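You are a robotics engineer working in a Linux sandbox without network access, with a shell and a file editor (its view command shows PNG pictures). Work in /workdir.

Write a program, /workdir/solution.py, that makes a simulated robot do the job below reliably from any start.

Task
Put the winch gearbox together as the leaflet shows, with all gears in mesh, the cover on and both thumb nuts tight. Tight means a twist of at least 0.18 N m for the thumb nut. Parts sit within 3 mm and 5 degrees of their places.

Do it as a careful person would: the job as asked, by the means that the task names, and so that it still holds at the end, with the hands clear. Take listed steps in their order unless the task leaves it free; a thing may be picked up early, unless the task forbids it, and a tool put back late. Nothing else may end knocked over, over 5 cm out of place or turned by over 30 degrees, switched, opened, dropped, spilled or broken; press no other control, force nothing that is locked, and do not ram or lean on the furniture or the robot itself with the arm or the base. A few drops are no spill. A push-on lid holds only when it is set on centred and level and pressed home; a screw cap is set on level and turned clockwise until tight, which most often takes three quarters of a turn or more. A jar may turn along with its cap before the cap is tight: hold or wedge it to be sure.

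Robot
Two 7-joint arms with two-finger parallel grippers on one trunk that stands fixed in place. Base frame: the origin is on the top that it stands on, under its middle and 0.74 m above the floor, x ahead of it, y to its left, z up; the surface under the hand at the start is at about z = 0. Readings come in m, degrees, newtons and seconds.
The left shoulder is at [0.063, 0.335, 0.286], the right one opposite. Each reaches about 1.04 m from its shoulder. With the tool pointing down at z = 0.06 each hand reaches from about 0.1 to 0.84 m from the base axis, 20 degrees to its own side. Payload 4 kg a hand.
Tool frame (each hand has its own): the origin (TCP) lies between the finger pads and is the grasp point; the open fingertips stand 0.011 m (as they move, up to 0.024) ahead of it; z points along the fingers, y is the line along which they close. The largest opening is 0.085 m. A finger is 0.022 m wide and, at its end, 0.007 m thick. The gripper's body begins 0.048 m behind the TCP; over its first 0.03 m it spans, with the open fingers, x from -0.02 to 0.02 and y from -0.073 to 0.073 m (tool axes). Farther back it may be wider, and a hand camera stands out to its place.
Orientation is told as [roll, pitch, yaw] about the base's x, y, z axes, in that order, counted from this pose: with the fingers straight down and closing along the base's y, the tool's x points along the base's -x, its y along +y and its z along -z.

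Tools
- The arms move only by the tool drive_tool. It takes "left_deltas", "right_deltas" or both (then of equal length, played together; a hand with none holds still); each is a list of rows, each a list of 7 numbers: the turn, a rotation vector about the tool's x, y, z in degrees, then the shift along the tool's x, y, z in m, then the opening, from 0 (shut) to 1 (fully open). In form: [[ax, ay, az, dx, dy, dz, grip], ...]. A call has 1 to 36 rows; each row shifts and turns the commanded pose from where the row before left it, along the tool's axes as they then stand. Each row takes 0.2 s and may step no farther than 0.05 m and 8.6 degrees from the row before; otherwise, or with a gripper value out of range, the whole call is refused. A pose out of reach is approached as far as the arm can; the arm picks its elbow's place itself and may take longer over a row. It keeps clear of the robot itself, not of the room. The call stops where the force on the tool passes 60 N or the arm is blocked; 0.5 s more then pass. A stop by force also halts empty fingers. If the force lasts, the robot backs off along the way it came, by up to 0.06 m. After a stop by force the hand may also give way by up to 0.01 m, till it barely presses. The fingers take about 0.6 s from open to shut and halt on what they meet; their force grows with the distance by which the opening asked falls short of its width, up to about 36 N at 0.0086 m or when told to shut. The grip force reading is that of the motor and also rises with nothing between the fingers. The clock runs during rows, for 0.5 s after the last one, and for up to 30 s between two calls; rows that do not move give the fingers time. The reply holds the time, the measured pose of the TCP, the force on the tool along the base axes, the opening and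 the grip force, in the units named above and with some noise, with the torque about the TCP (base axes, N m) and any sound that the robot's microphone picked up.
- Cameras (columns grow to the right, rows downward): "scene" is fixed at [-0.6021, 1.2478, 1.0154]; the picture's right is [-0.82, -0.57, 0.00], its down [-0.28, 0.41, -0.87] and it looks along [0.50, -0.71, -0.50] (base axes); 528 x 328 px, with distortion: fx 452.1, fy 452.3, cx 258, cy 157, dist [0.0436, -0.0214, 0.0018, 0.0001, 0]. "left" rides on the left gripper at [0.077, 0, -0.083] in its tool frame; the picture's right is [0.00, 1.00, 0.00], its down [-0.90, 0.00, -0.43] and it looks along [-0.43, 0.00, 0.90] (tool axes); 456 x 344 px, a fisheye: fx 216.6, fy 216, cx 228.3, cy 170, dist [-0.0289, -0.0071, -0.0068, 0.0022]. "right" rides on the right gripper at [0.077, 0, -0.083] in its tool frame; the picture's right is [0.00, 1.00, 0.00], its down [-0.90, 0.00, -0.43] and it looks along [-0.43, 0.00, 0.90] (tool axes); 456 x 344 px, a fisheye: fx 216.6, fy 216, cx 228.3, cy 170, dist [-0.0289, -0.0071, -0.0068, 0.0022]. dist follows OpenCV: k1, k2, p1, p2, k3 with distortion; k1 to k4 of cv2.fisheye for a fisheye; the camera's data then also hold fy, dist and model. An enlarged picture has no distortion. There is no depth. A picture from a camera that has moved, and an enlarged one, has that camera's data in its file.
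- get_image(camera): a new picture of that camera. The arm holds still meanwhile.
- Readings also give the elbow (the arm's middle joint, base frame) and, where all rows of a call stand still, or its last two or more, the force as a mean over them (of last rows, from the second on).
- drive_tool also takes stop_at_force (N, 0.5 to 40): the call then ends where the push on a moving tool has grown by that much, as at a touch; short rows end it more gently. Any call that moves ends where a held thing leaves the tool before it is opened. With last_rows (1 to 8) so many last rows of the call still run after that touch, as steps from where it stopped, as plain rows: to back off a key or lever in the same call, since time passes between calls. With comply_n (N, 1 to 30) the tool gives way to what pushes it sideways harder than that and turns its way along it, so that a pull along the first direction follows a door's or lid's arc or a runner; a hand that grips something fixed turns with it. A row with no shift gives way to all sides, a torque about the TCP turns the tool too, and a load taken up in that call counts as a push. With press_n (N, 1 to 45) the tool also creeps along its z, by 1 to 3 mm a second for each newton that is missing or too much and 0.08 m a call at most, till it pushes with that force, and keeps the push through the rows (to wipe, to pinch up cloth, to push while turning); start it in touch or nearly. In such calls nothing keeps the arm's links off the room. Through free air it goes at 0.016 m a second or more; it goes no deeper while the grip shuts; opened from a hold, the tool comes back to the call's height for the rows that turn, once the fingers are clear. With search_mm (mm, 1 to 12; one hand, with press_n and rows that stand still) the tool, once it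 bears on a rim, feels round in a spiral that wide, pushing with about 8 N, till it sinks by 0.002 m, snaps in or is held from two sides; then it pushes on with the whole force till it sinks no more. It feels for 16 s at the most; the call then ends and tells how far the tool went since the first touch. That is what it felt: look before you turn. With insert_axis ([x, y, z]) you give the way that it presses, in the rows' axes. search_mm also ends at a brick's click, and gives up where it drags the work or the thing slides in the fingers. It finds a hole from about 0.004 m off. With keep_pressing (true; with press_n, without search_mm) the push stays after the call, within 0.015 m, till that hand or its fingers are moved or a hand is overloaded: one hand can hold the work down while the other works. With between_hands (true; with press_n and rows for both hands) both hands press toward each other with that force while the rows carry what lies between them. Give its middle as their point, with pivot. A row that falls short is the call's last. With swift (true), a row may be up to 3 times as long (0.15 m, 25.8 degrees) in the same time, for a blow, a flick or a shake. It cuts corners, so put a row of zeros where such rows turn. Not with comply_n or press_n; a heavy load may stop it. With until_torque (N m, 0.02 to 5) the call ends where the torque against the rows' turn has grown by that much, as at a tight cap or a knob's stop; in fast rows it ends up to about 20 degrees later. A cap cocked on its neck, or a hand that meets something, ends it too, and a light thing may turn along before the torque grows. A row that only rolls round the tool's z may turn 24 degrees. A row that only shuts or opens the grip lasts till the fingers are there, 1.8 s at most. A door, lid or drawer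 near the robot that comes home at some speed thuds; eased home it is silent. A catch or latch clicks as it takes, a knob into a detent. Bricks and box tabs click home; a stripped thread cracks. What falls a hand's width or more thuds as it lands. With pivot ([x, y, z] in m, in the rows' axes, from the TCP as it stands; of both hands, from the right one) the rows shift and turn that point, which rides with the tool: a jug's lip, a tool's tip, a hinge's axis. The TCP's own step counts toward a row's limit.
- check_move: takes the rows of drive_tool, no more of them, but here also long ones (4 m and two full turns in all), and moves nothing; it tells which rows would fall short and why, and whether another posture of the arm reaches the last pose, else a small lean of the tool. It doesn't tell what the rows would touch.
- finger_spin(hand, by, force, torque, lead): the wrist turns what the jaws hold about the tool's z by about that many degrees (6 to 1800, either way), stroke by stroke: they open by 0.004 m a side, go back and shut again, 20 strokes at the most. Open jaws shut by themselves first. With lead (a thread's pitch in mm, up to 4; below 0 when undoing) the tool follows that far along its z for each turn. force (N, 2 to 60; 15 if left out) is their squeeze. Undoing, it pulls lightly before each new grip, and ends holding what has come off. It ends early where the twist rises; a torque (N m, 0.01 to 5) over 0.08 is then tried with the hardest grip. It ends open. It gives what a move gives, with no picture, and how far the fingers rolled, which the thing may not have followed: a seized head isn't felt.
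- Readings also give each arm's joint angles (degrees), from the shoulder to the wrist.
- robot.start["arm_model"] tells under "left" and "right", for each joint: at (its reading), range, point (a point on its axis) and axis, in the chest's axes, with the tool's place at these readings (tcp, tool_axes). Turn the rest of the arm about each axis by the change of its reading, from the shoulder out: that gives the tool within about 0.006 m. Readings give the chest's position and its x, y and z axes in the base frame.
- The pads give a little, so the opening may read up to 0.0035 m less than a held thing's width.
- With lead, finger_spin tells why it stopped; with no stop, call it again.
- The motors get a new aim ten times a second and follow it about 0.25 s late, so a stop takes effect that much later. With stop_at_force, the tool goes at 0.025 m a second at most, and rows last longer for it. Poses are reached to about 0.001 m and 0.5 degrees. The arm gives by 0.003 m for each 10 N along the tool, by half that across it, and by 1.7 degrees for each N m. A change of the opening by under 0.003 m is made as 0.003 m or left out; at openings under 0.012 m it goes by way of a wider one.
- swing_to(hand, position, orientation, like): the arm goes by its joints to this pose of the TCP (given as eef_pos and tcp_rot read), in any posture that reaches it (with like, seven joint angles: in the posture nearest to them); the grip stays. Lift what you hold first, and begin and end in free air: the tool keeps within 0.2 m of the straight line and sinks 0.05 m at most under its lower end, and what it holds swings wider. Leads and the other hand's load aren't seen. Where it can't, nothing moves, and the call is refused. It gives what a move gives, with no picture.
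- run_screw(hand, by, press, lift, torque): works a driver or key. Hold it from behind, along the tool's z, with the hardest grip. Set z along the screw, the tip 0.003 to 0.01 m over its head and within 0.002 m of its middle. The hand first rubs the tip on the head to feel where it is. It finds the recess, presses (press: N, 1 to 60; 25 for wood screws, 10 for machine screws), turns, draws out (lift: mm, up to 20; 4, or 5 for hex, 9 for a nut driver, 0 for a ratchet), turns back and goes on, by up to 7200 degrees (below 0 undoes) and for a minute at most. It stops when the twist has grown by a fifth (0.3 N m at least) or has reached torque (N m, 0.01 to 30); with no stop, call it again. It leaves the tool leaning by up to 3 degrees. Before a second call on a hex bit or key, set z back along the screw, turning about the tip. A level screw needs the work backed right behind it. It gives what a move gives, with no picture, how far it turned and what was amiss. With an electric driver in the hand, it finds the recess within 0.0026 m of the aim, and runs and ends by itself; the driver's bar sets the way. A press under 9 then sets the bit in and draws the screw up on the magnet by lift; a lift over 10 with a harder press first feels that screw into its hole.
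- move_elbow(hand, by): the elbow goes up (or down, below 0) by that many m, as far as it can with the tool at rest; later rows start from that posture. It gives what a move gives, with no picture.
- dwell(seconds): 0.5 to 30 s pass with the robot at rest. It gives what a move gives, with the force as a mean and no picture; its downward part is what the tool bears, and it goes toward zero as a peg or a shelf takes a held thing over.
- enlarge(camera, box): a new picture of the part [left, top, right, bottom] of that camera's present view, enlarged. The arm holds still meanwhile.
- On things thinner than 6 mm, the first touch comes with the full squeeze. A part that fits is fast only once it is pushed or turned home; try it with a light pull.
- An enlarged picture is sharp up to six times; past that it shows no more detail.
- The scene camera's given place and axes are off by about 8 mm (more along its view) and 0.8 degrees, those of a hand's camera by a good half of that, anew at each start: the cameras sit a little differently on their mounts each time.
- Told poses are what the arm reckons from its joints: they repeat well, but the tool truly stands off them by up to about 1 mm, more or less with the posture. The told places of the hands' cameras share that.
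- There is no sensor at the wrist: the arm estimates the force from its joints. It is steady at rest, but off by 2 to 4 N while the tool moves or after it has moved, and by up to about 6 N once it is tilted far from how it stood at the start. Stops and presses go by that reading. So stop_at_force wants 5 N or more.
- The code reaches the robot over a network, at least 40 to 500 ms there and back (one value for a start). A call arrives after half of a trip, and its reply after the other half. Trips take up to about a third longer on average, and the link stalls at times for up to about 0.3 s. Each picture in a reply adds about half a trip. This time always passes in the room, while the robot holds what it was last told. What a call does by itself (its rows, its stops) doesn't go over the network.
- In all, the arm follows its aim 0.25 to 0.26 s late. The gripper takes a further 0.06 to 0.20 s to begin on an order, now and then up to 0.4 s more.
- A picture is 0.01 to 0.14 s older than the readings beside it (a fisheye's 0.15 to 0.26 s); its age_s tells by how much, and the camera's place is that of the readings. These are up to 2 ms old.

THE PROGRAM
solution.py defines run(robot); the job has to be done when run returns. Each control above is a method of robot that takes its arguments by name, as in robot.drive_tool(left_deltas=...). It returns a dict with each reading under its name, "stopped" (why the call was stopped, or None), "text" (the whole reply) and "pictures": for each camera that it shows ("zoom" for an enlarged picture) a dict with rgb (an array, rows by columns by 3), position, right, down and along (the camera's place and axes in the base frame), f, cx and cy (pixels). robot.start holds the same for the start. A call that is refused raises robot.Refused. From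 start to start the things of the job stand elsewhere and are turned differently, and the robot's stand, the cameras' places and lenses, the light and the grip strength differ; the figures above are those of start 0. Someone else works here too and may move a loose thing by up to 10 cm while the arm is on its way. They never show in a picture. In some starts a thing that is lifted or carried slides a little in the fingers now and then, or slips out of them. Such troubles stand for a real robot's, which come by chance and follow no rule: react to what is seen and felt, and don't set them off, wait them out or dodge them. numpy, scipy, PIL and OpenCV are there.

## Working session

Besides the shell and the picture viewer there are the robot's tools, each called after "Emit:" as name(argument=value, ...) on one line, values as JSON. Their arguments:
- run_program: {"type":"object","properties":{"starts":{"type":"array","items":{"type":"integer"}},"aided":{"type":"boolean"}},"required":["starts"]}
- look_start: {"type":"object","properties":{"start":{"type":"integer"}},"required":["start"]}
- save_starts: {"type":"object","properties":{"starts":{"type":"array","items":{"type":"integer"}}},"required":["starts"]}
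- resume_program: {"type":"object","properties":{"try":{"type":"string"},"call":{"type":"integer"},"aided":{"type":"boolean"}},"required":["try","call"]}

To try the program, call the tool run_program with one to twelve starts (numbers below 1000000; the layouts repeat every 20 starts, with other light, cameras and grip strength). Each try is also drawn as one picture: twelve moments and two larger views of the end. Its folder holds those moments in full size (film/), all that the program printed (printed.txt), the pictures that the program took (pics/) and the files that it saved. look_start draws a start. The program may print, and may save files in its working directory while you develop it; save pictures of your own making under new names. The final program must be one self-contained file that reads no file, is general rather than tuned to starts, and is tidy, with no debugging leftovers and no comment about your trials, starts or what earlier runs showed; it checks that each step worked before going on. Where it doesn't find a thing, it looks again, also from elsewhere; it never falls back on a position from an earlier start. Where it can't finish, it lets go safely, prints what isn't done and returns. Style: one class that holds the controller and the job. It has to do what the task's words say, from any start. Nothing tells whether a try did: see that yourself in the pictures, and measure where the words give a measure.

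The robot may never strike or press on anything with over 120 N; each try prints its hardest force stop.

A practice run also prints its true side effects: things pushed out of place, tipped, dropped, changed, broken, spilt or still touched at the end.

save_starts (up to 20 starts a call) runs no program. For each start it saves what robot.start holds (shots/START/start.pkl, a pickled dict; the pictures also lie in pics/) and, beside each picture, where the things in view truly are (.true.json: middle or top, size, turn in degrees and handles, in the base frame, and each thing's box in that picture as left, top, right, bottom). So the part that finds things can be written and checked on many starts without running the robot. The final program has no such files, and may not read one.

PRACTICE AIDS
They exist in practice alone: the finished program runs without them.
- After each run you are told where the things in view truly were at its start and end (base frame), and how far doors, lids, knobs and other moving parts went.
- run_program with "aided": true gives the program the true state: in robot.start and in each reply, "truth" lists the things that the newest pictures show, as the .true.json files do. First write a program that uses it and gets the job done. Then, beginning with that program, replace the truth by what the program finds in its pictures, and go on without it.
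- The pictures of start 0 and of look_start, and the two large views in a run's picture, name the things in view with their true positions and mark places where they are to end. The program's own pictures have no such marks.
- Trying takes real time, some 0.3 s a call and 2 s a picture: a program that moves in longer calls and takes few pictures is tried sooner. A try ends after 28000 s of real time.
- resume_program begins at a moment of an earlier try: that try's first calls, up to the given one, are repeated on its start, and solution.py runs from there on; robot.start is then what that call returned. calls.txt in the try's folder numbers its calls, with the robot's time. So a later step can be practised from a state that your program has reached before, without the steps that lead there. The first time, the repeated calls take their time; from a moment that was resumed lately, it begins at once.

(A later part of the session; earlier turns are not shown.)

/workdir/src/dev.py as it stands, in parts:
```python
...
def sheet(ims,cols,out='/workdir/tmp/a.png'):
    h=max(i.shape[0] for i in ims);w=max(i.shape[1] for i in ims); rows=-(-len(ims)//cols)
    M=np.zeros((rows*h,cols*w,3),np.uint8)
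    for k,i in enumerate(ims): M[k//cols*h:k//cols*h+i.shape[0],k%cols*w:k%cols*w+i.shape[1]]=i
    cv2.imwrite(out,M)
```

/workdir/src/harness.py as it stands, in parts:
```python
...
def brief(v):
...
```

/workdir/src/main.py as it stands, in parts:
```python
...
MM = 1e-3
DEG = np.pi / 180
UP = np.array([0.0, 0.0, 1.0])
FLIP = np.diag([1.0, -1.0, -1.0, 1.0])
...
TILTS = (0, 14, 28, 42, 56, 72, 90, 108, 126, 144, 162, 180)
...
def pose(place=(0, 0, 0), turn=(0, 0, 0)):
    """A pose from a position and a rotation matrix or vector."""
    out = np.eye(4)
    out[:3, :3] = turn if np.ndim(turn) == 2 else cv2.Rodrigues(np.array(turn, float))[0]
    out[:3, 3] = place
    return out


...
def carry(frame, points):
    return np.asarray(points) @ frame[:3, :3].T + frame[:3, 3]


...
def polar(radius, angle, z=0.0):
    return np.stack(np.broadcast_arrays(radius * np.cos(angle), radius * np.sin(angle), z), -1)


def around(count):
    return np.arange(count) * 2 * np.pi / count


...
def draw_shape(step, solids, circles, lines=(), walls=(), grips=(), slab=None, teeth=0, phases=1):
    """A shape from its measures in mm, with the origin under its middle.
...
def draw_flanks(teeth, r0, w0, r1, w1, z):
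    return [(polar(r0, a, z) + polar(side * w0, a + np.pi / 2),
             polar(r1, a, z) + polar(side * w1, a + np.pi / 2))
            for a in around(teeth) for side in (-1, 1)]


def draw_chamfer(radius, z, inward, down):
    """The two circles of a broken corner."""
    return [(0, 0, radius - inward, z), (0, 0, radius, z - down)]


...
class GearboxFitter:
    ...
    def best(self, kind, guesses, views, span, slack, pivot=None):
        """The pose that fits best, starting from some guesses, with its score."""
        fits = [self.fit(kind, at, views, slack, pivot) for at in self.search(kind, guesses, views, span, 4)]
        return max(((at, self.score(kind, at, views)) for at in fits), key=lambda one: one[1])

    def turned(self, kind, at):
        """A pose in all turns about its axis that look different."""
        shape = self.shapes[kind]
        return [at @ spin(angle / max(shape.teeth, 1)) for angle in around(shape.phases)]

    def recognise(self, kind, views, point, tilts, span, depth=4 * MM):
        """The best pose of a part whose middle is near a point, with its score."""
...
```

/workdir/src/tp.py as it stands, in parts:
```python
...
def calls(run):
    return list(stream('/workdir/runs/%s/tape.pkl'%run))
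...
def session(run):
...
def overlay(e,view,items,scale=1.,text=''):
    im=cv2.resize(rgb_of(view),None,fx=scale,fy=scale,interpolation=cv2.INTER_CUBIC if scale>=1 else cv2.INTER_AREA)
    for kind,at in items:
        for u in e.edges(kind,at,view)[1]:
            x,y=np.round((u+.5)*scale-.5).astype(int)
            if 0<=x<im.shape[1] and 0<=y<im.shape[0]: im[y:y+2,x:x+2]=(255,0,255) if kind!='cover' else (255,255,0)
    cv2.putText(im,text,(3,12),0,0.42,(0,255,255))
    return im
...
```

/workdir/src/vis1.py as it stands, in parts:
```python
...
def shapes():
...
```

View /workdir/tmp/a.png

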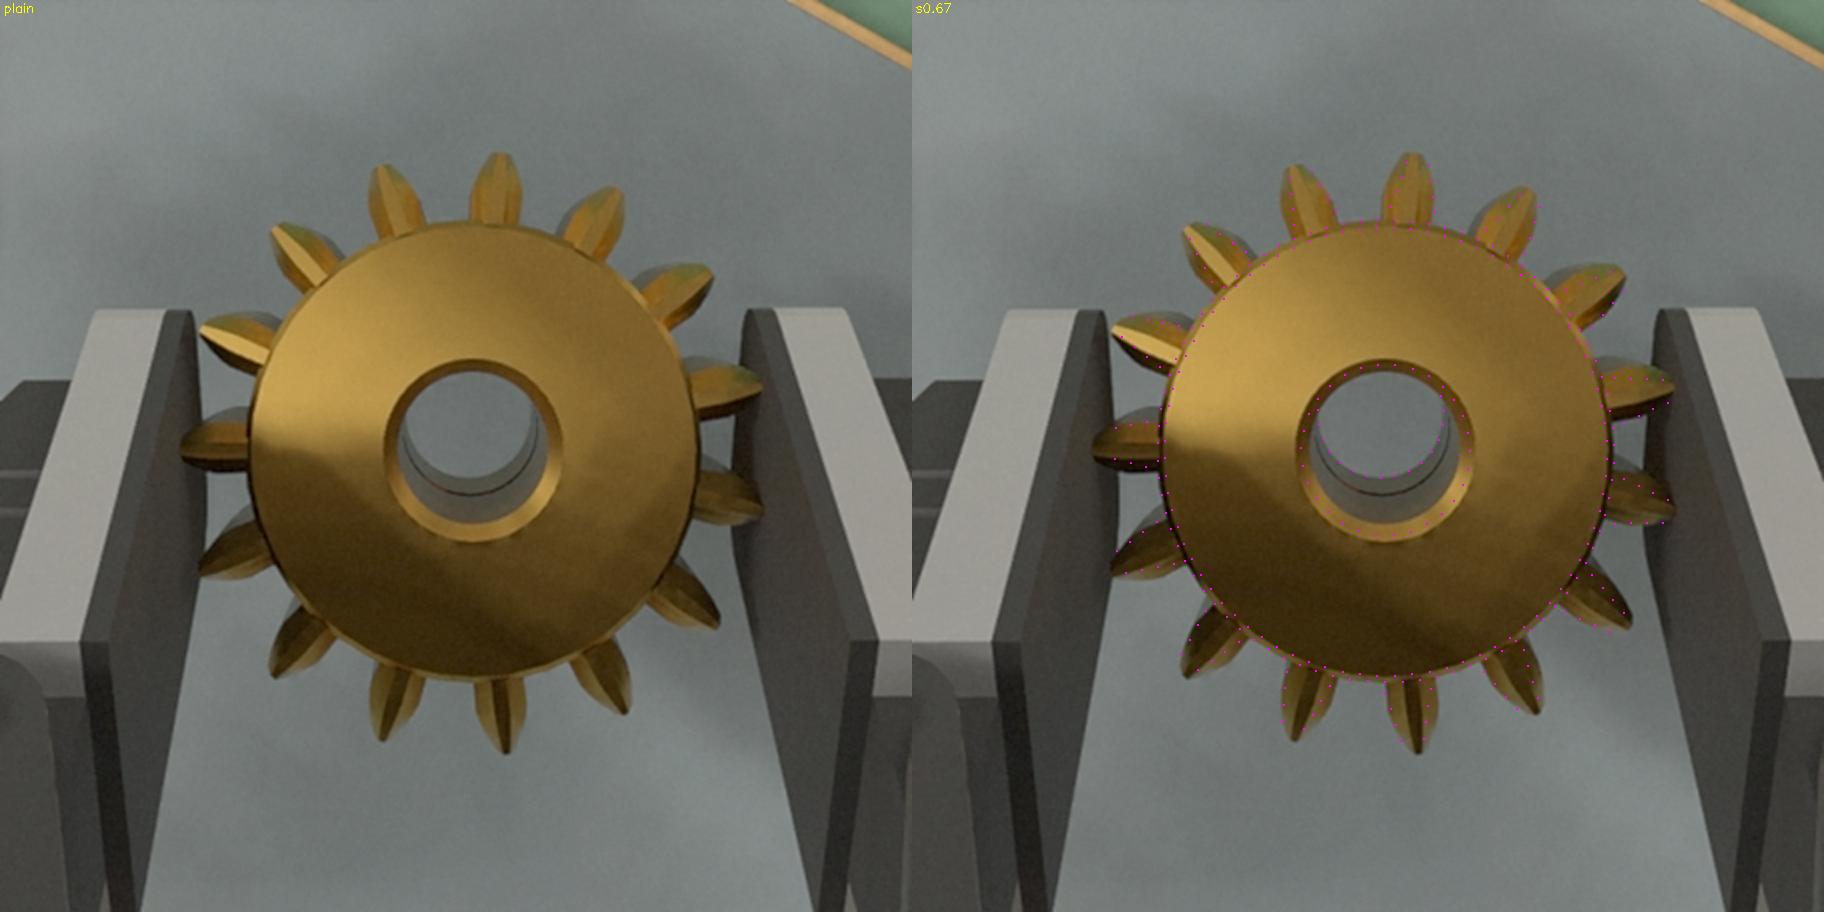

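```bash
cd /workdir/src; cat > w5.py <<'EOF'
from tp import *
e,C,view=session('021_start65')
def gear(teeth,hub,root,tip,var):
    tips = [polar(tip, a, np.array([2.3, 13.7])) + polar(side * 0.68, a + np.pi / 2) for a in around(teeth) for side in (-1, 1)]
    lines=tips+draw_flanks(teeth, root, 0.45, tip - 0.4, 0.45, 16)
    circ=[*draw_chamfer(hub, 27, 0.55, 0.55), *draw_chamfer(5.3, 27, -0.55, 0.55), (0, 0, hub, 16),
         *draw_chamfer(root, 16, 0.55, 0.55), *draw_chamfer(root, 0, 0.55, -0.55)]
    if var==0: lines+=draw_flanks(teeth, root + 0.3, 1.7, tip - 0.3, 0.68, 1.3); circ+=[(0,0,5.85,0)]
    if var==1: lines+=draw_flanks(teeth, root, 0.45, tip - 0.4, 0.45, 0); circ+=[(0,0,6.2,0),(0,0,5.25,0.9)]
    if var==2: lines+=draw_flanks(teeth, root, 0.45, tip - 0.4, 0.45, 0)+draw_flanks(teeth, root + 0.3, 1.7, tip - 0.3, 0.68, 1.3); circ+=[(0,0,6.2,0),(0,0,5.25,0.9)]
    if var==3: lines+=draw_flanks(teeth, root, 0.6, tip - 0.4, 0.3, 0); circ+=[(0,0,6.2,0),(0,0,5.25,0.9)]
    return draw_shape(1.2, [(0, 0, 5.2, hub, 16, 27), (0, 0, 5.2, root, 0, 16), (0, 0, 5.2, tip - 1, 1, 15)],circ,lines,walls=[0], grips=[(0, 2 * hub, 16, 27), (0, 2 * tip - 1, 0, 16)], teeth=teeth, phases=4)
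MIR=pose(16*MM*UP)@FLIP
sets={'a':[278,280],'b':[324,326],'c':[333],'d':[336]}
V={k:[view(n) for n in ns] for k,ns in sets.items()}
mid={'a':(0.312,0.354,0.02),'b':(0.312,0.354,0.02),'c':(0.311,0.354,0.132),'d':(0.395,0.209,0.053)}
ims=[]
for var in range(4):
    e.shapes['planet']=gear(15, 11, 15.9, 20.9,var)
    for k,views in V.items():
        up,su=e.recognise('planet',views,np.array(mid[k]),TILTS[:7],(0.018,0.018))
        dn,sd=e.recognise('planet',views,np.array(mid[k]),TILTS[7:],(0.018,0.018))
        mi,sm=e.best('planet',e.turned('planet',up@MIR),views,2.4*MM,[4*MM]*3+[10*DEG]*3)
        print(var,k,'up %.2f'%su,brief(up),'down %.2f'%sd,brief(dn),'mirror %.2f'%sm,brief(mi),np.round((carry(mi,e.shapes['planet'].middle)-mid[k])*1e3,1))
        if var==1 and k=='b': ims+=[overlay(e,v,[('planet',at)],1.5) for at in (up,mi) for v in views]
sheet(ims,2)
EOF
python3 w5.py
```

```text
0 a up 0.44 [0.3129 0.3585 0.0212 h7.2 t70.7] down 0.34 [0.3117 0.3438 0.0246 h9.2 t108.2] mirror 0.41 [0.3122 0.3430 0.0262 h-9.7 t111.5] [0.4 1.6 1.2]
0 b up 0.41 [0.3122 0.3575 0.0199 h4.3 t67.7] down 0.36 [0.3120 0.3439 0.0247 h8.5 t107.4] mirror 0.55 [0.3124 0.3421 0.0273 h15.1 t116.9] [0.4 0.1 1.2]
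0 c up 0.56 [0.3125 0.3402 0.1392 h18.8 t101.7] down 0.55 [0.3125 0.3410 0.1394 h17.1 t116.6] mirror 0.43 [0.3122 0.3562 0.1340 h-18.5 t71.0] [  1.4 -10.5   6.4]
0 d up 0.53 [0.3934 0.2085 0.0515 h-0.3 t4.6] down 0.63 [0.3946 0.2091 0.0680 az-0.8 t0.4] mirror 0.65 [0.3946 0.2092 0.0676 az-1.2 t4.0] [-1.1 -0.5  1.1]
1 a up 0.44 [0.3125 0.3582 0.0208 h7.8 t69.4] down 0.38 [0.3121 0.3438 0.0255 h11.7 t108.4] mirror 0.62 [0.3120 0.3420 0.0265 h-8.3 t116.7] [0.  0.1 0.5]
1 b up 0.54 [0.3124 0.3564 0.0200 h8.8 t63.4] down 0.41 [0.3121 0.3434 0.0254 h10.3 t109.8] mirror 0.65 [0.3124 0.3421 0.0272 h15.1 t116.7] [0.4 0.1 1.2]
1 c up 0.19 [0.2891 0.3574 0.1359 h0.4 t83.6] down 0.71 [0.3125 0.3409 0.1396 h15.5 t118.1] mirror 0.20 [0.3049 0.3594 0.1380 h-136.6 t96.5] [-19.2   2.4   4.5]
1 d up 0.53 [0.3939 0.2081 0.0514 h-0.2 t4.2] down 0.76 [0.3945 0.2091 0.0677 az-0.2 t3.1] mirror 0.78 [0.3945 0.2091 0.0676 az-0.3 t2.7] [-1.  -0.4  1.1]
2 a up 0.45 [0.3124 0.3560 0.0204 h8.5 t62.0] down 0.28 [0.3138 0.3381 0.0351 az12.0 t50.1] mirror 0.57 [0.3120 0.3420 0.0266 h-8.3 t116.7] [0.  0.1 0.5]
2 b up 0.52 [0.3124 0.3564 0.0200 h8.8 t63.4] down 0.31 [0.3118 0.3434 0.0246 h6.4 t110.3] mirror 0.58 [0.3124 0.3421 0.0273 h15.2 t116.7] [0.4 0.1 1.2]
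2 c up 0.19 [0.2891 0.3574 0.1360 h-1.4 t83.5] down 0.61 [0.3125 0.3406 0.1396 h-25.2 t114.4] mirror 0.19 [0.3043 0.3620 0.1374 h-155.6 t96.5] [-19.7   5.1   3.9]
2 d up 0.53 [0.3939 0.2081 0.0514 h-0.2 t4.2] down 0.72 [0.3945 0.2091 0.0680 az-0.3 t0.3] mirror 0.71 [0.3945 0.2091 0.0678 az-0.4 t2.7] [-0.9 -0.4  1.3]
3 a up 0.45 [0.3124 0.3559 0.0206 h8.8 t61.6] down 0.38 [0.3120 0.3437 0.0254 h11.8 t108.5] mirror 0.62 [0.3120 0.3420 0.0265 h-8.3 t116.7] [0.  0.1 0.5]
3 b up 0.48 [0.3125 0.3575 0.0198 h8.4 t67.6] down 0.41 [0.3121 0.3434 0.0254 h10.2 t109.8] mirror 0.65 [0.3124 0.3421 0.0272 h-8.7 t116.7] [0.4 0.1 1.2]
3 c up 0.19 [0.2890 0.3574 0.1360 h0.2 t83.7] down 0.71 [0.3125 0.3408 0.1396 h15.0 t118.4] mirror 0.19 [0.3049 0.3595 0.1380 h-136.6 t96.6] [-19.2   2.5   4.4]
3 d up 0.53 [0.3939 0.2081 0.0514 h-0.2 t4.2] down 0.78 [0.3945 0.2091 0.0676 az-0.2 t3.6] mirror 0.79 [0.3945 0.2091 0.0676 az-0.3 t2.7] [-1.  -0.4  1.2]
```

View /workdir/tmp/a.png

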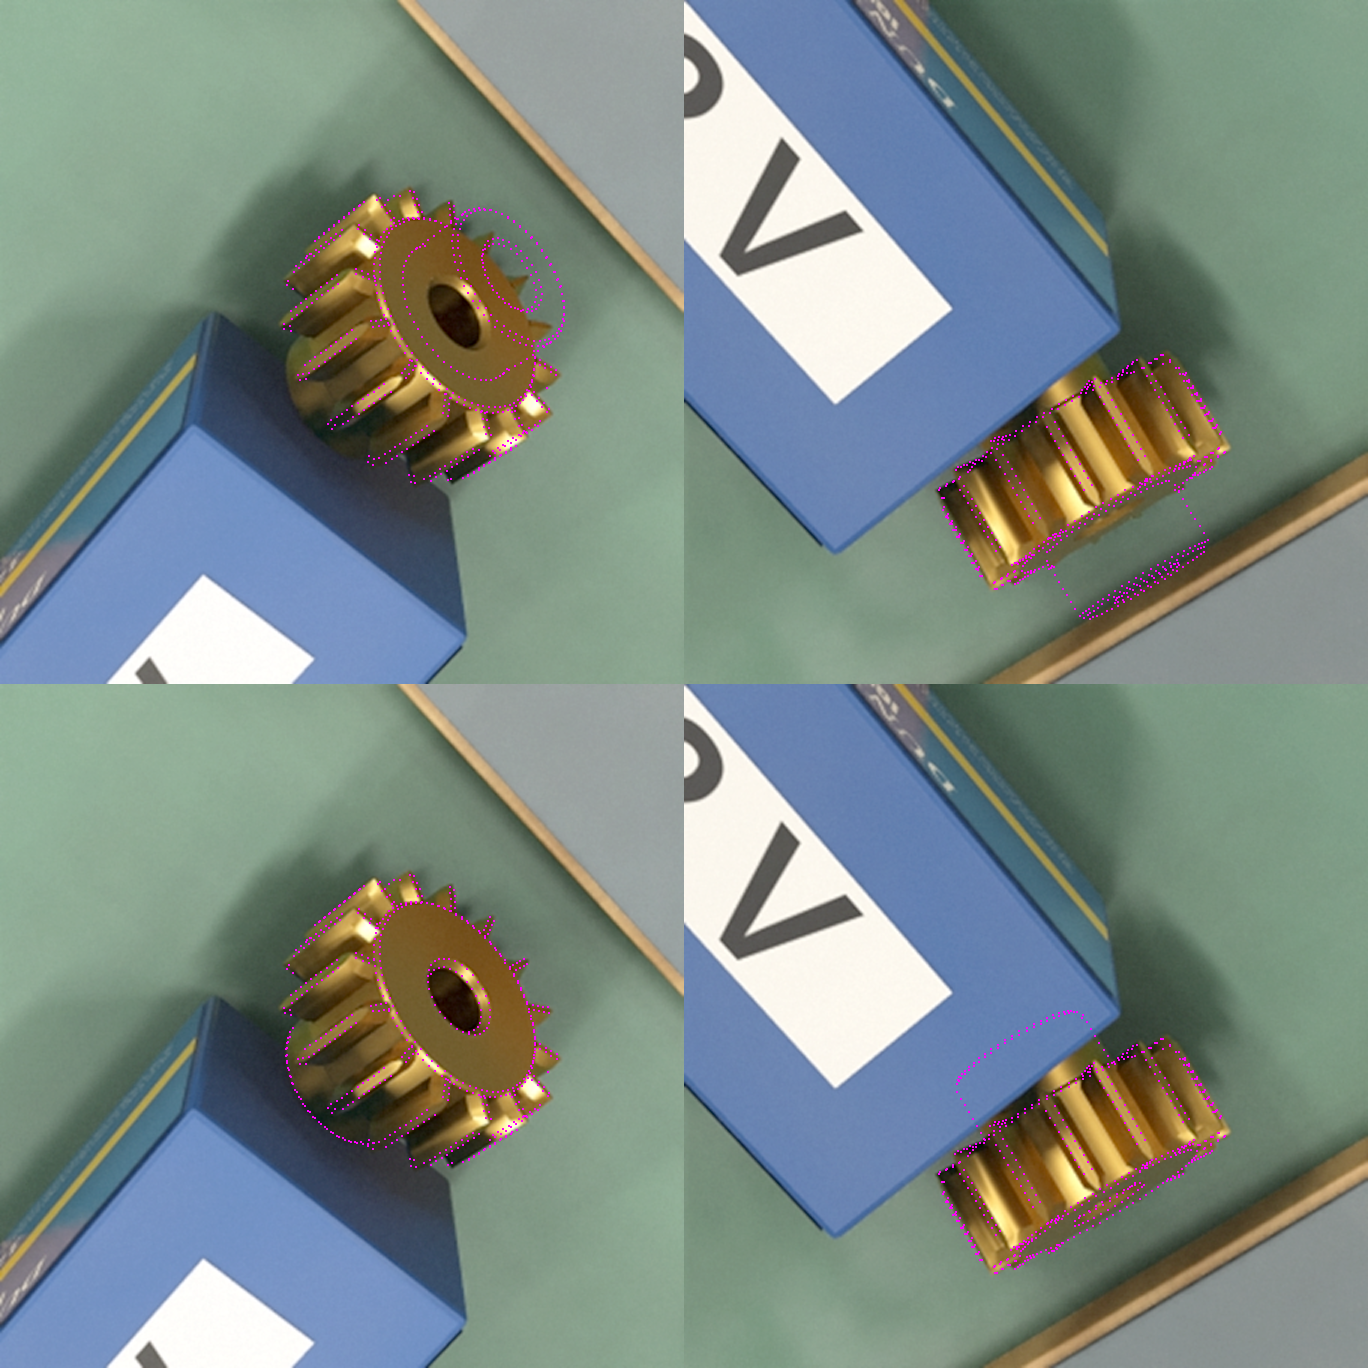

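```bash
cd /workdir/runs; ls | tail -20; for s in 59 66; do echo "== $s"; grep -n -i "60 N\|passed\|blocked\|TRAVEL FAILED\|REFUSED" 021_start$s/log.txt | cut -c1-330; done; for d in 021_*; do echo $d $(grep -c "> survey" $d/log.txt) surveys $(grep -c "> examine" $d/log.txt) examines $(grep -c "> set_down" $d/log.txt) setdowns $(grep -c "> pick_up" $d/log.txt) picks $(grep -c "< pick_up False" $d/log.txt) pickfails $(grep -c "< seated False" $d/log.txt) notseated $(grep -c "TRAVEL FAILED" $d/log.txt) travelfail; done
```

```text
019_start57
019_start58
019_start59
020_start51
020_start58
020_start59
021_start59
021_start61
021_start64
021_start65
021_start66
021_start67
021_start68
021_start69
021_start72
021_start73
021_start74
021_start78
022_start66
023_start66
== 59
70:  63  117.4  559    - drive_ r 1  [0.3612, -0.2036, 0.0701] F [-0.3, 1.2, 0.4] gap 0.0211 1.8 stopped in row 1 (right hand): the force on the tool passed its limit at 60 N (the readings are from after the stop); the commanded pose is now the measured one 
== 66
021_start59 0 surveys 10 examines 2 setdowns 10 picks 0 pickfails 0 notseated 0 travelfail
021_start61 4 surveys 12 examines 0 setdowns 12 picks 4 pickfails 0 notseated 1 travelfail
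021_start64 1 surveys 10 examines 1 setdowns 10 picks 1 pickfails 0 notseated 0 travelfail
021_start65 5 surveys 22 examines 2 setdowns 7 picks 2 pickfails 1 notseated 1 travelfail
021_start66 0 surveys 10 examines 1 setdowns 10 picks 1 pickfails 0 notseated 0 travelfail
021_start67 3 surveys 12 examines 1 setdowns 12 picks 3 pickfails 0 notseated 0 travelfail
021_start68 0 surveys 10 examines 2 setdowns 10 picks 0 pickfails 0 notseated 1 travelfail
021_start69 5 surveys 16 examines 2 setdowns 14 picks 4 pickfails 0 notseated 0 travelfail
021_start72 2 surveys 11 examines 1 setdowns 11 picks 1 pickfails 1 notseated 1 travelfail
021_start73 0 surveys 9 examines 1 setdowns 9 picks 0 pickfails 0 notseated 0 travelfail
021_start74 0 surveys 10 examines 2 setdowns 10 picks 0 pickfails 0 notseated 0 travelfail
021_start78 3 surveys 15 examines 5 setdowns 15 picks 2 pickfails 0 notseated 1 travelfail
```

```bash
cd /workdir/runs; sed -n 52,100p 021_start59/log.txt | cut -c1-260; echo; for s in 61 69 78; do echo == $s; grep -E "> (survey|set_down|fit_in|pick_up|insert)|< (pick_up False|seated False|examine False|come_over False)|TRAVEL|left the|slid|thud" 021_start$s/log.txt | cut -c1-200; done
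```

```text
  51  101.6  444   - drive_ r 14 {'stop_at_force': 8} [0.3957, 0.0084, 0.039] F [-1.0, -0.8, 1.3] gap 0.0271 0.1  
  52  102.7  456   - drive_ r 1  [0.396, 0.0087, 0.0392] F [-0.7, -0.2, 1.2] gap 0.0119 23.8  
  54  106.2  490   best in_hand ring [0.3560 0.0467 0.1228 h6.3 t1.6] s0.79 TRUE d[-1.1, -1.2, 1.8] dyaw 4.2 tilt 2
  54  106.2  490   hold [ -1.2 -55.6  27. ] lean [-1.5 -0.3] h -38.6
  54  106.2  490  < pick_up True
  54  106.2  490  > insert ring gear
  54  106.2  490   > choose right <36>
  55  106.2  492   < choose opt c0.0 [0.3615 -0.2040 0.0768 az20.0 t1.5]
  55  106.2  492   > come_over ring gear 0.3491
  57  110.2  512    best in_hand ring [0.3402 -0.1527 0.0993 h-18.4 t0.3] s0.73 TRUE d[-1.8, -1.7, 2.3] dyaw 3.5 tilt 0
  57  110.2  512    hold [ -1.1 -55.2  27. ] lean [-1.6 -0.2] h -38.5
  58  110.2  517    best check_case case [0.3402 -0.1513 0.0120 h0.6 t0.0] s0.69 TRUE d[-1.8, -1.3, -10.0] dyaw -89.4 tilt 0
  58  110.2  517   < come_over True
  60  113.3  530   best in_hand ring [0.3407 -0.1505 0.0510 h-18.9 t0.1] s0.71 TRUE d[-1.3, -1.4, 2.0] dyaw 3.9 tilt 0
  60  113.3  530   hold [ -1.4 -55.4  27.1] lean [-1.7 -0.1] h -38.5
  61  113.3  534   best check_case case [0.3405 -0.1511 0.0120 h0.3 t0.0] s0.64 TRUE d[-1.5, -1.1, -10.0] dyaw -89.7 tilt 0
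  62  116.4  549   - drive_ r 7 {'stop_at_force': 10} [0.3611, -0.2035, 0.0694] F [-0.4, 1.1, -0.6] gap 0.0119 23.5  
  62  116.4  549   > let_go right 0.0185
  63  117.4  559    - drive_ r 1  [0.3612, -0.2036, 0.0701] F [-0.3, 1.2, 0.4] gap 0.0211 1.8 stopped in row 1 (right hand): the force on the tool passed its limit at 60 N (the readings are from after the stop); the commanded pose is now the measured one 
  64  120.1  566  > seated right ring gear
  64  120.1  566   > inspect right ring gear
  65  120.1  569    best check_case case [0.3406 -0.1512 0.0120 h0.3 t0.0] s0.65 TRUE d[-1.4, -1.2, -10.0] dyaw -89.7 tilt 0
  66  120.1  573    best inspect ring [0.3410 -0.1513 0.0418 h7.3 t0.3] s0.83 TRUE d[-1.0, -1.3, 1.8] dyaw 3.4 tilt 0
  66  120.1  573   < inspect [0.0004 -0.0000 0.0298 h7.0 t0.3]
  66  120.1  573  < seated True
  66  120.1  573 > fit_in planet gear 1
  67  125.0  584  > examine left planet[0.3052 0.2049 0.0120 h12.3 t1.7] s0.58
  71  132.4  613   best examine planet [0.3041 0.2058 0.0129 h12.1 t0.2] s0.83 TRUE d[0.1, -0.1, 0.4] dyaw 0.1 tilt 0
  71  132.4  613  < examine True
  71  132.4  613  > pick_up left planet[0.3040 0.2060 0.0120 h12.2 t0.0] s0.83
  71  132.4  613   > choose left <10584> planet[0.3040 0.2060 0.0120 h12.2 t0.0] s0.83
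  72  132.4  616   < choose opt c0.0 [0.3040 0.2060 0.0535 az-27.8 t0.0]
  74  136.9  629   best pick_up planet [0.3037 0.2063 0.0128 h12.1 t0.0] s0.78 TRUE d[-0.3, 0.3, 0.3] dyaw 0.1 tilt 0
  75  140.8  639   - drive_ l 14 {'stop_at_force': 8} [0.3037, 0.2059, 0.0535] F [-0.4, 0.7, 0.6] gap 0.037 0.1  
  76  141.9  646   - drive_ l 1  [0.304, 0.2061, 0.0537] F [0.0, 1.6, 0.7] gap 0.0215 23.4  
  78  145.2  664   best in_hand planet [0.3038 0.2068 0.1093 h12.0 t0.3] s0.70 TRUE d[-0.1, 0.8, 0.8] dyaw -0.0 tilt 0
  78  145.2  664   hold [-0.5 -0.3 40.5] lean [-0.1  0.3] h 39.8
  78  145.2  664  < pick_up True
  78  145.2  664  > insert planet gear 1
  78  145.2  664   > choose left <36>
  79  145.2  667   < choose opt c0.0 [0.3744 -0.1516 0.0805 az-31.8 t0.3]
  79  145.2  667   > come_over planet gear 1 5.5851
  81  149.9  688    best in_hand planet [0.3747 -0.1517 0.1001 h7.8 t0.1] s0.72 TRUE d[-0.3, 0.3, 1.6] dyaw -0.2 tilt 0
  81  149.9  688    hold [-0.3 -0.5 40.3] lean [-0.2  0.3] h 39.7
  82  149.9  692    best check_case case [0.3423 -0.1497 0.0120 h-0.1 t0.0] s0.65 TRUE d[0.3, 0.3, -10.0] dyaw 89.9 tilt 0
  82  149.9  692   < come_over True
  84  152.6  704   best in_hand planet [0.3764 -0.1498 0.0710 h7.9 t0.2] s0.70 TRUE d[0.5, 0.2, 1.5] dyaw -0.1 tilt 0
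  84  152.6  704   hold [-0.4 -0.2 40.4] lean [-0.1  0.5] h 39.8
  85  152.6  711   best check_case case [0.3421 -0.1498 0.0120 h-0.7 t0.0] s0.60 TRUE d[0.1, 0.2, -10.0] dyaw 89.3 tilt 0

== 61
  43   73.2  317 > fit_in ring gear
  48   95.2  378  > pick_up left ring[0.3568 0.0999 0.0120 h5.2 t0.0] s0.87
  55  108.3  446  > insert ring gear
  67  121.4  544 > fit_in planet gear 1
  71  129.7  570  > pick_up left planet[0.2508 0.2503 0.0120 h-7.0 t0.0] s0.82
  74  134.1  592   > survey
  95  152.4  679  < pick_up False
  99  172.4  725  > pick_up right planet[0.3923 0.2413 0.0120 h12.6 t0.0] s0.78
 105  183.7  759   - drive_ r 13  [0.3925, 0.2413, 0.1278] F [0.3, 0.2, 0.7] gap 0.0 23.9 stopped in row 9 (right hand): the held thing left the tool; the commanded pose is now the measured one 
 105  183.7  759   > survey
 126  205.5  841  < pick_up False
 130  223.3  879  > pick_up left planet[0.2895 0.2043 0.0120 h9.5 t0.0] s0.83
 137  235.6  919  > insert planet gear 1
 151  252.6 1005 > fit_in planet gear 2
 155  261.2 1025  > pick_up left planet[0.2007 0.1763 0.0120 h-1.1 t0.0] s0.83
 162  273.3 1064  > insert planet gear 2
 175  286.9 1130 > fit_in planet gear 3
 179  295.5 1149  > pick_up left planet[0.3935 0.2431 0.0120 h10.2 t0.0] s0.83
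 186  307.8 1193  > insert planet gear 3
 199  324.3 1291 > fit_in sun gear
 205  342.2 1333  > pick_up right sun[0.1828 -0.0088 0.0120 h21.6 t0.0] s0.77
 212  354.5 1387  > insert sun gear
 224  368.4 1477 > fit_in cover
 228  377.1 1498  > pick_up right cover[0.3646 -0.4115 0.0120 h5.3 t0.0] s0.81
 237  391.3 1565  > insert cover
 254  410.3 1667 > fit_in thumb nut 1
 259  424.6 1708  > pick_up left nut[0.1625 -0.1496 0.0000 h-0.2 t0.0] s0.87
 266  437.1 1748  > insert thumb nut 1
 353  629.9 3573 > fit_in thumb nut 2
 358  645.1 3611  > pick_up left nut[0.1804 -0.2228 0.0120 h-0.0 t0.0] s0.83
 364  656.5 3641   - drive_ l 14  [0.1829, -0.2196, 0.0821] F [-1.9, 1.1, -1.3] gap 0.0 23.3 stopped in row 6 (left hand): the held thing left the tool; the commanded pose is now the measured one 
 364  656.5 3641   > survey
 385  678.1 3736  < pick_up False
 389  693.8 3784  > pick_up right nut[0.1807 -0.2258 0.0120 h0.4 t0.0] s0.78
 395  705.7 3868   - drive_ r 14  [0.1831, -0.225, 0.0956] F [0.8, 0.5, -0.4] gap 0.0 25.7 stopped in row 8 (right hand): the held thing left the tool; the commanded pose is now the measured one 
 395  705.7 3868   > survey
 416  724.0 3969  < pick_up False
 420  740.6 4023  > pick_up left nut[0.1817 -0.2252 0.0120 h-0.1 t0.0] s0.84
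 427  754.4 4090  > insert thumb nut 2
 501  930.0 5487  TRAVEL FAILED right [0.3300 -0.5300 0.3300 az0.0 t0.0] at [0.3351 -0.3213 0.2230 az91.0 t0.2] [48.0, 75.0, 138.0, 123.0, -46.0, 117.0, -176.0]
== 69
  43   77.6  317 > fit_in ring gear
  47   96.4  369  > pick_up right ring[0.3360 0.0451 0.0120 h8.0 t0.0] s0.76
  54  110.1  437  > insert ring gear
  66  124.2  523 > fit_in planet gear 1
  70  134.0  558  < examine False
  74  150.5  614  < examine False
  79  170.4  667  > pick_up left planet[0.3287 0.1536 0.0120 h11.0 t0.0] s0.80
  86  183.2  710  > insert planet gear 1
  99  200.1  779 > fit_in planet gear 2
 104  216.9  811  > pick_up right planet[0.1635 0.1139 0.0065 h-4.5 t20.1] s0.78
 111  231.7  850  > insert planet gear 2
 124  248.5  920 > fit_in planet gear 3
 124  248.5  920  > survey
 149  286.1 1014  > pick_up left planet[0.4514 0.1878 0.0100 h2.1 t28.2] s0.83
 156  300.4 1047  > insert planet gear 3
 169  317.6 1120 > fit_in sun gear
 174  333.4 1148  > pick_up right sun[0.2219 -0.1110 0.0120 h30.3 t0.0] s0.77
 177  338.0 1160   > survey
 198  361.9 1235  < pick_up False
 202  378.5 1267  > pick_up left sun[0.2217 -0.0439 0.0120 h-1.8 t0.0] s0.77
 208  390.6 1305   - drive_ l 13  [0.2214, -0.0434, 0.1499] F [-0.1, -0.2, -2.1] gap 0.0 32.3 stopped in row 12 (left hand): the held thing left the tool; the commanded pose is now the measured one 
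 208  390.6 1305   > survey
 230  416.5 1400  < pick_up False
 234  431.5 1438  > pick_up right sun[0.2180 -0.0433 0.0120 h29.0 t0.0] s0.73
 240  443.4 1479   - drive_ r 13  [0.2174, -0.0444, 0.1151] F [-0.4, -0.1, 0.4] gap 0.0 34.4 stopped in row 8 (right hand): the held thing left the tool; the commanded pose is now the measured one 
 240  443.4 1479   > survey
 261  465.5 1570  < pick_up False
 265  482.9 1627  > pick_up left sun[0.2183 -0.0433 0.0120 h-2.6 t0.0] s0.77
 271  494.2 1672   - drive_ l 13  [0.2183, -0.0437, 0.0961] F [0.1, -0.6, -1.8] gap 0.0 35.0 stopped in row 7 (left hand): the held thing left the tool; the commanded pose is now the measured one 
 271  494.2 1672   > survey
 292  518.5 1783  < pick_up False
 296  534.9 1854  > pick_up right sun[0.2185 -0.0412 0.0120 h28.0 t0.0] s0.70
 303  556.1 1958  > insert sun gear
 315  571.5 2100 > fit_in cover
 319  582.7 2138  > pick_up right cover[0.2450 -0.4321 0.0120 h2.0 t0.0] s0.82
 328  598.1 2232  > insert cover
 344  616.1 2363 > fit_in thumb nut 1
 348  624.5 2392  > pick_up right nut[0.1529 -0.2730 0.0000 h-0.0 t0.0] s0.76
 355  639.6 2453  > set_down
 365  662.5 2531  > pick_up right nut[0.3515 -0.4109 0.0120 h-0.0 t0.0] s0.79
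 372  675.3 2566  > insert thumb nut 1
 457  882.0 4560 > fit_in thumb nut 2
 463  900.1 4608  > pick_up left nut[0.1286 -0.2298 0.0000 h0.0 t0.0] s0.80
 470  914.9 4649  > set_down
 481  943.2 4732  > pick_up right nut[0.2143 -0.1684 0.0120 h-0.1 t0.0] s0.75
 488  956.5 4785  > insert thumb nut 2
== 78
  43   74.3  320 > fit_in ring gear
  47   90.5  368  > pick_up right ring[0.3056 0.0007 0.0120 h5.0 t0.0] s0.80
  54  103.3  431  > insert ring gear
  66  117.2  517 > fit_in planet gear 1
  71  129.7  557  > pick_up left planet[0.3337 0.1743 0.0099 h17.1 t26.5] s0.78
  74  134.2  574   > survey
  95  154.0  665  < pick_up False
  99  172.8  715  > pick_up right planet[0.4210 0.2233 0.0000 h20.8 t0.0] s0.81
 105  184.3  748   - drive_ r 14  [0.4212, 0.223, 0.1316] F [0.1, -0.7, -0.4] gap 0.0 29.0 stopped in row 11 (right hand): the held thing left the tool; the commanded pose is now the measured one 
 105  184.3  748   > survey
 126  206.9  838  < pick_up False
 130  226.7  883  > pick_up right planet[0.1055 0.0619 0.0056 h-6.1 t17.0] s0.77
 137  242.3  919  > set_down
 147  262.8  970  > pick_up right planet[0.1825 0.0023 0.0120 h7.2 t0.0] s0.84
 154  275.2 1002  > insert planet gear 1
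 167  290.3 1065 > fit_in planet gear 2
 172  303.1 1091  > pick_up left planet[0.4257 0.2299 0.0000 h24.5 t0.0] s0.82
 179  315.4 1121  > insert planet gear 2
 192  331.3 1195 > fit_in planet gear 3
 198  352.6 1235  > pick_up right planet[0.2215 0.1756 0.0091 h21.0 t26.8] s0.82
 205  365.2 1267  > set_down
 217  399.3 1352  > pick_up left planet[0.2232 0.1195 0.0120 h23.8 t0.0] s0.80
 224  411.7 1391  > insert planet gear 3
 237  427.2 1487 > fit_in sun gear
 242  441.9 1519  > pick_up right sun[0.1365 -0.2682 0.0120 h31.0 t0.0] s0.81
 249  454.5 1566  > set_down
 259  474.3 1642  > pick_up right sun[0.1839 -0.0392 0.0120 h7.6 t0.0] s0.78
 266  486.7 1692  > insert sun gear
 278  500.6 1810 > fit_in cover
 282  510.9 1839  > pick_up right cover[0.2735 -0.4317 0.0120 h82.5 t0.0] s0.86
 291  523.8 1918  > insert cover
 307  538.8 2056 > fit_in thumb nut 1
 311  548.7 2087  > pick_up right nut[0.0878 -0.4333 0.0000 h-0.4 t0.0] s0.87
 318  562.3 2138  > set_down
 328  584.0 2240  > pick_up right nut[0.3001 -0.5191 0.0120 h-0.0 t0.0] s0.86
 335  596.6 2311  > insert thumb nut 1
 422  794.5 4289 > fit_in thumb nut 2
 426  801.2 4318  > pick_up left nut[0.0933 -0.1625 0.0146 az-0.0 t1.6] s0.67
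 433  829.8 4385  > set_down
 435  833.6 4398   - drive_ l 27  [0.1421, -0.1111, 0.1497] F [0.9, -2.3, -1.8] gap 0.0 20.9 heard: thud | stopped in row 9 (left hand): the held thing left the tool; the commanded pose is now the mea
 435  833.6 4398   TRAVEL FAILED left [0.1994 -0.0440 0.0763 az-12.3 t30.0] at [0.1421 -0.1111 0.1497 az-87.2 t33.4] [52.0, 33.0, -8.0, 104.0, -37.0, 54.0, 54.0]
 435  833.6 4398   > survey
 460  871.0 4528  > pick_up right nut[0.0918 -0.0699 0.0000 h0.1 t0.0] s0.86
 467  885.9 4573  > insert thumb nut 2
```

```bash
cd /workdir/runs; ls 021_start59; cat 021_start59/printed.txt | tail -5 | cut -c1-400; cd ../src; python3 - <<'EOF'
from tp import *
C=calls('021_start59')
for n in (62,63,64):
    print(n,C[n][0],{k:(v if not k.endswith('deltas') else np.round(v[-2:],4).tolist()) for k,v in C[n][1].items()}); print(C[n][2]['text'][:900]); print()
EOF
cd ../runs; for d in 021_* 020_*; do echo -n "$d "; awk '/> insert ring/{f=1} f&&/stop_at_force.: 10/{print; exit}' $d/log.txt | cut -c18-140;  done
```

```text
calls.txt
film
film.png
log.txt
pics
printed.txt
solution.py
tape.pkl
62 drive_tool {'right_deltas': [[0.0, 0.0, 0.0, 0.0, 0.0, 0.0, 0.0], [0.0, 0.0, 0.0, 0.0, 0.0, 0.0, 0.0]], 'stop_at_force': 10}
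clock: 116.4
left_eef_pos: [0.3316, 0.5299, 0.3297]
left_tcp_rot: [0.1, 0.0, 179.7]
left_wrist_force: [-1.2, -0.7, -1.2]
left_mean force: [-1.15, -0.72, -1.11]
left_torque: [0.18, 0.02, 0.02]
left_finger_gap: 0.0851
left_gripper_force: 0.1
left_joint angles: [-2.1, 3.9, 37.5, 99.1, -2.5, 77.9, 40.4]
left_elbow: [0.0922, 0.338, 0.7051]
right_eef_pos: [0.3611, -0.2035, 0.0694]
right_tcp_rot: [-1.9, -0.2, -159.9]
right_wrist_force: [-0.4, 1.1, -0.6]
right_mean force: [-0.42, 1.06, -0.62]
right_torque: [-0.35, -0.06, 0.02]
right_finger_gap: 0.0119
right_gripper_force: 23.5
right_joint angles: [18.1, 26.9, -3.5, 127.1, -0.8, 26.1, -0.3]
right_elbow: [0.242, -0.2759, 0.6611]
right joints allow a turn about the tool's z of: [250.0, -250.0]
chest position: [0.0001, -0.0, 0.2857]
chest axes: [[1.0, 0.0, 0.0], [0.0, 1.0, 0.0], [0.0, 0.0, 1.0]]

63 drive_tool {'right_deltas': [[0.0, 0.0, 0.0, 0.0, 0.0, 0.0, 0.2176]]}
clock: 117.4
left_eef_pos: [0.3316, 0.5299, 0.3297]
left_tcp_rot: [0.1, 0.0, 179.7]
left_wrist_force: [-1.3, -0.6, -1.2]
left_mean force: [-1.18, -0.75, -1.06]
left_torque: [0.17, 0.0, 0.03]
left_finger_gap: 0.0851
left_gripper_force: 0.0
left_joint angles: [-2.1, 3.8, 37.5, 99.1, -2.5, 77.9, 40.4]
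left_elbow: [0.0922, 0.338, 0.7051]
right_eef_pos: [0.3612, -0.2036, 0.0701]
right_tcp_rot: [-1.7, -0.2, -159.9]
right_wrist_force: [-0.3, 1.2, 0.4]
right_mean force: [-1.1, 0.65, 3.59]
right_torque: [-0.22, 0.0, -0.01]
right_finger_gap: 0.0211
right_gripper_force: 1.8
right_joint angles: [18.4, 26.8, -3.2, 127.1, -0.6, 26.3, -0.6]
right_elbow: [0.241, -0.2751, 0.662]
right joints allow a turn about the tool's z of: [250.0, -250.0]
chest position: [0.0001, -0.0, 0.2857]
chest axes: [[1.0, 0.0, 0.0], [0.0, 1.0, 0.0], [0.0, 0.0, 1.0]]
stops so far: 1, the hardest at 60 N
stopped in row 1 (right 

64 drive_tool {'right_deltas': [[0.0, 0.0, 0.0, 0.0, 0.0, 0.0, 0.2176], [0.0, 0.0, 0.0, 0.0, 0.0, 0.0, 0.2176]]}
clock: 120.1
left_eef_pos: [0.3316, 0.5299, 0.3297]
left_tcp_rot: [0.1, 0.0, 179.7]
left_wrist_force: [-1.2, -0.6, -1.2]
left_mean force: [-1.26, -0.61, -1.19]
left_torque: [0.17, 0.02, 0.03]
left_finger_gap: 0.0851
left_gripper_force: 0.1
left_joint angles: [-2.1, 3.9, 37.5, 99.1, -2.5, 77.9, 40.4]
left_elbow: [0.0922, 0.338, 0.7051]
right_eef_pos: [0.3617, -0.2041, 0.1496]
right_tcp_rot: [-1.8, -0.2, -159.9]
right_wrist_force: [0.0, 0.3, -1.9]
right_mean force: [-0.16, 0.21, -1.89]
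right_torque: [-0.06, 0.08, -0.07]
right_finger_gap: 0.0188
right_gripper_force: 0.1
right_joint angles: [17.5, 16.0, -3.9, 121.5, -1.1, 42.7, -0.3]
right_elbow: [0.172, -0.3, 0.69]
right joints allow a turn about the tool's z of: [260.0, -260.0]
chest position: [0.0001, -0.0, 0.2857]
chest axes: [[1.0, 0.0, 0.0], [0.0, 1.0, 0.0], [0.0, 0.0, 1.0]]
stops so far: 1, the hardest at 60 N

021_start59   - drive_ r 7 {'stop_at_force': 10} [0.3611, -0.2035, 0.0694] F [-0.4, 1.1, -0.6] gap 0.0119 23.5  
021_start61   - drive_ l 7 {'stop_at_force': 10} [0.2855, -0.0987, 0.0691] F [-1.6, 2.6, -0.6] gap 0.0122 33.0  
021_start64   - drive_ r 7 {'stop_at_force': 10} [0.3643, -0.2015, 0.0695] F [0.2, 0.5, 2.2] gap 0.012 28.7  
021_start65   - drive_ l 8 {'stop_at_force': 10} [0.3856, -0.016, 0.0694] F [0.1, 1.5, -1.2] gap 0.012 39.7  
021_start66   - drive_ l 7 {'stop_at_force': 10} [0.2931, -0.0258, 0.0696] F [1.3, 0.9, 2.3] gap 0.0119 23.8  
021_start67   - drive_ l 7 {'stop_at_force': 10} [0.2862, -0.1003, 0.0709] F [0.9, -1.9, 0.7] gap 0.0121 27.6  
021_start68   - drive_ l 8 {'stop_at_force': 10} [0.3868, -0.0158, 0.0694] F [-1.3, -0.4, -3.4] gap 0.0121 24.0  
021_start69   - drive_ r 7 {'stop_at_force': 10} [0.3627, -0.2014, 0.0692] F [-1.1, -1.1, 0.8] gap 0.0119 42.5  
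021_start72   - drive_ r 7 {'stop_at_force': 10} [0.3624, -0.2008, 0.0695] F [-0.6, -1.1, -2.0] gap 0.012 34.0  
021_start73   - drive_ r 7 {'stop_at_force': 10} [0.3604, -0.2025, 0.0693] F [-1.6, 2.8, 2.6] gap 0.0121 26.0  
021_start74   - drive_ r 7 {'stop_at_force': 10} [0.2898, -0.1307, 0.0694] F [0.6, 2.3, 0.6] gap 0.0128 38.8  
021_start78   - drive_ r 8 {'stop_at_force': 10} [0.3119, -0.2519, 0.069] F [1.4, -0.1, 1.7] gap 0.012 35.8  
020_start51   - drive_ l 7 {'stop_at_force': 10} [0.243, -0.0255, 0.0694] F [-1.0, 0.3, 1.8] gap 0.012 30.6  
020_start58   - drive_ r 8 {'stop_at_force': 10} [0.3141, -0.2509, 0.0694] F [-1.9, -1.2, -0.7] gap 0.012 32.5  
020_start59   - drive_ r 7 {'stop_at_force': 10} [0.3629, -0.2026, 0.0693] F [-1.7, -0.5, -0.8] gap 0.0119 23.8  
```

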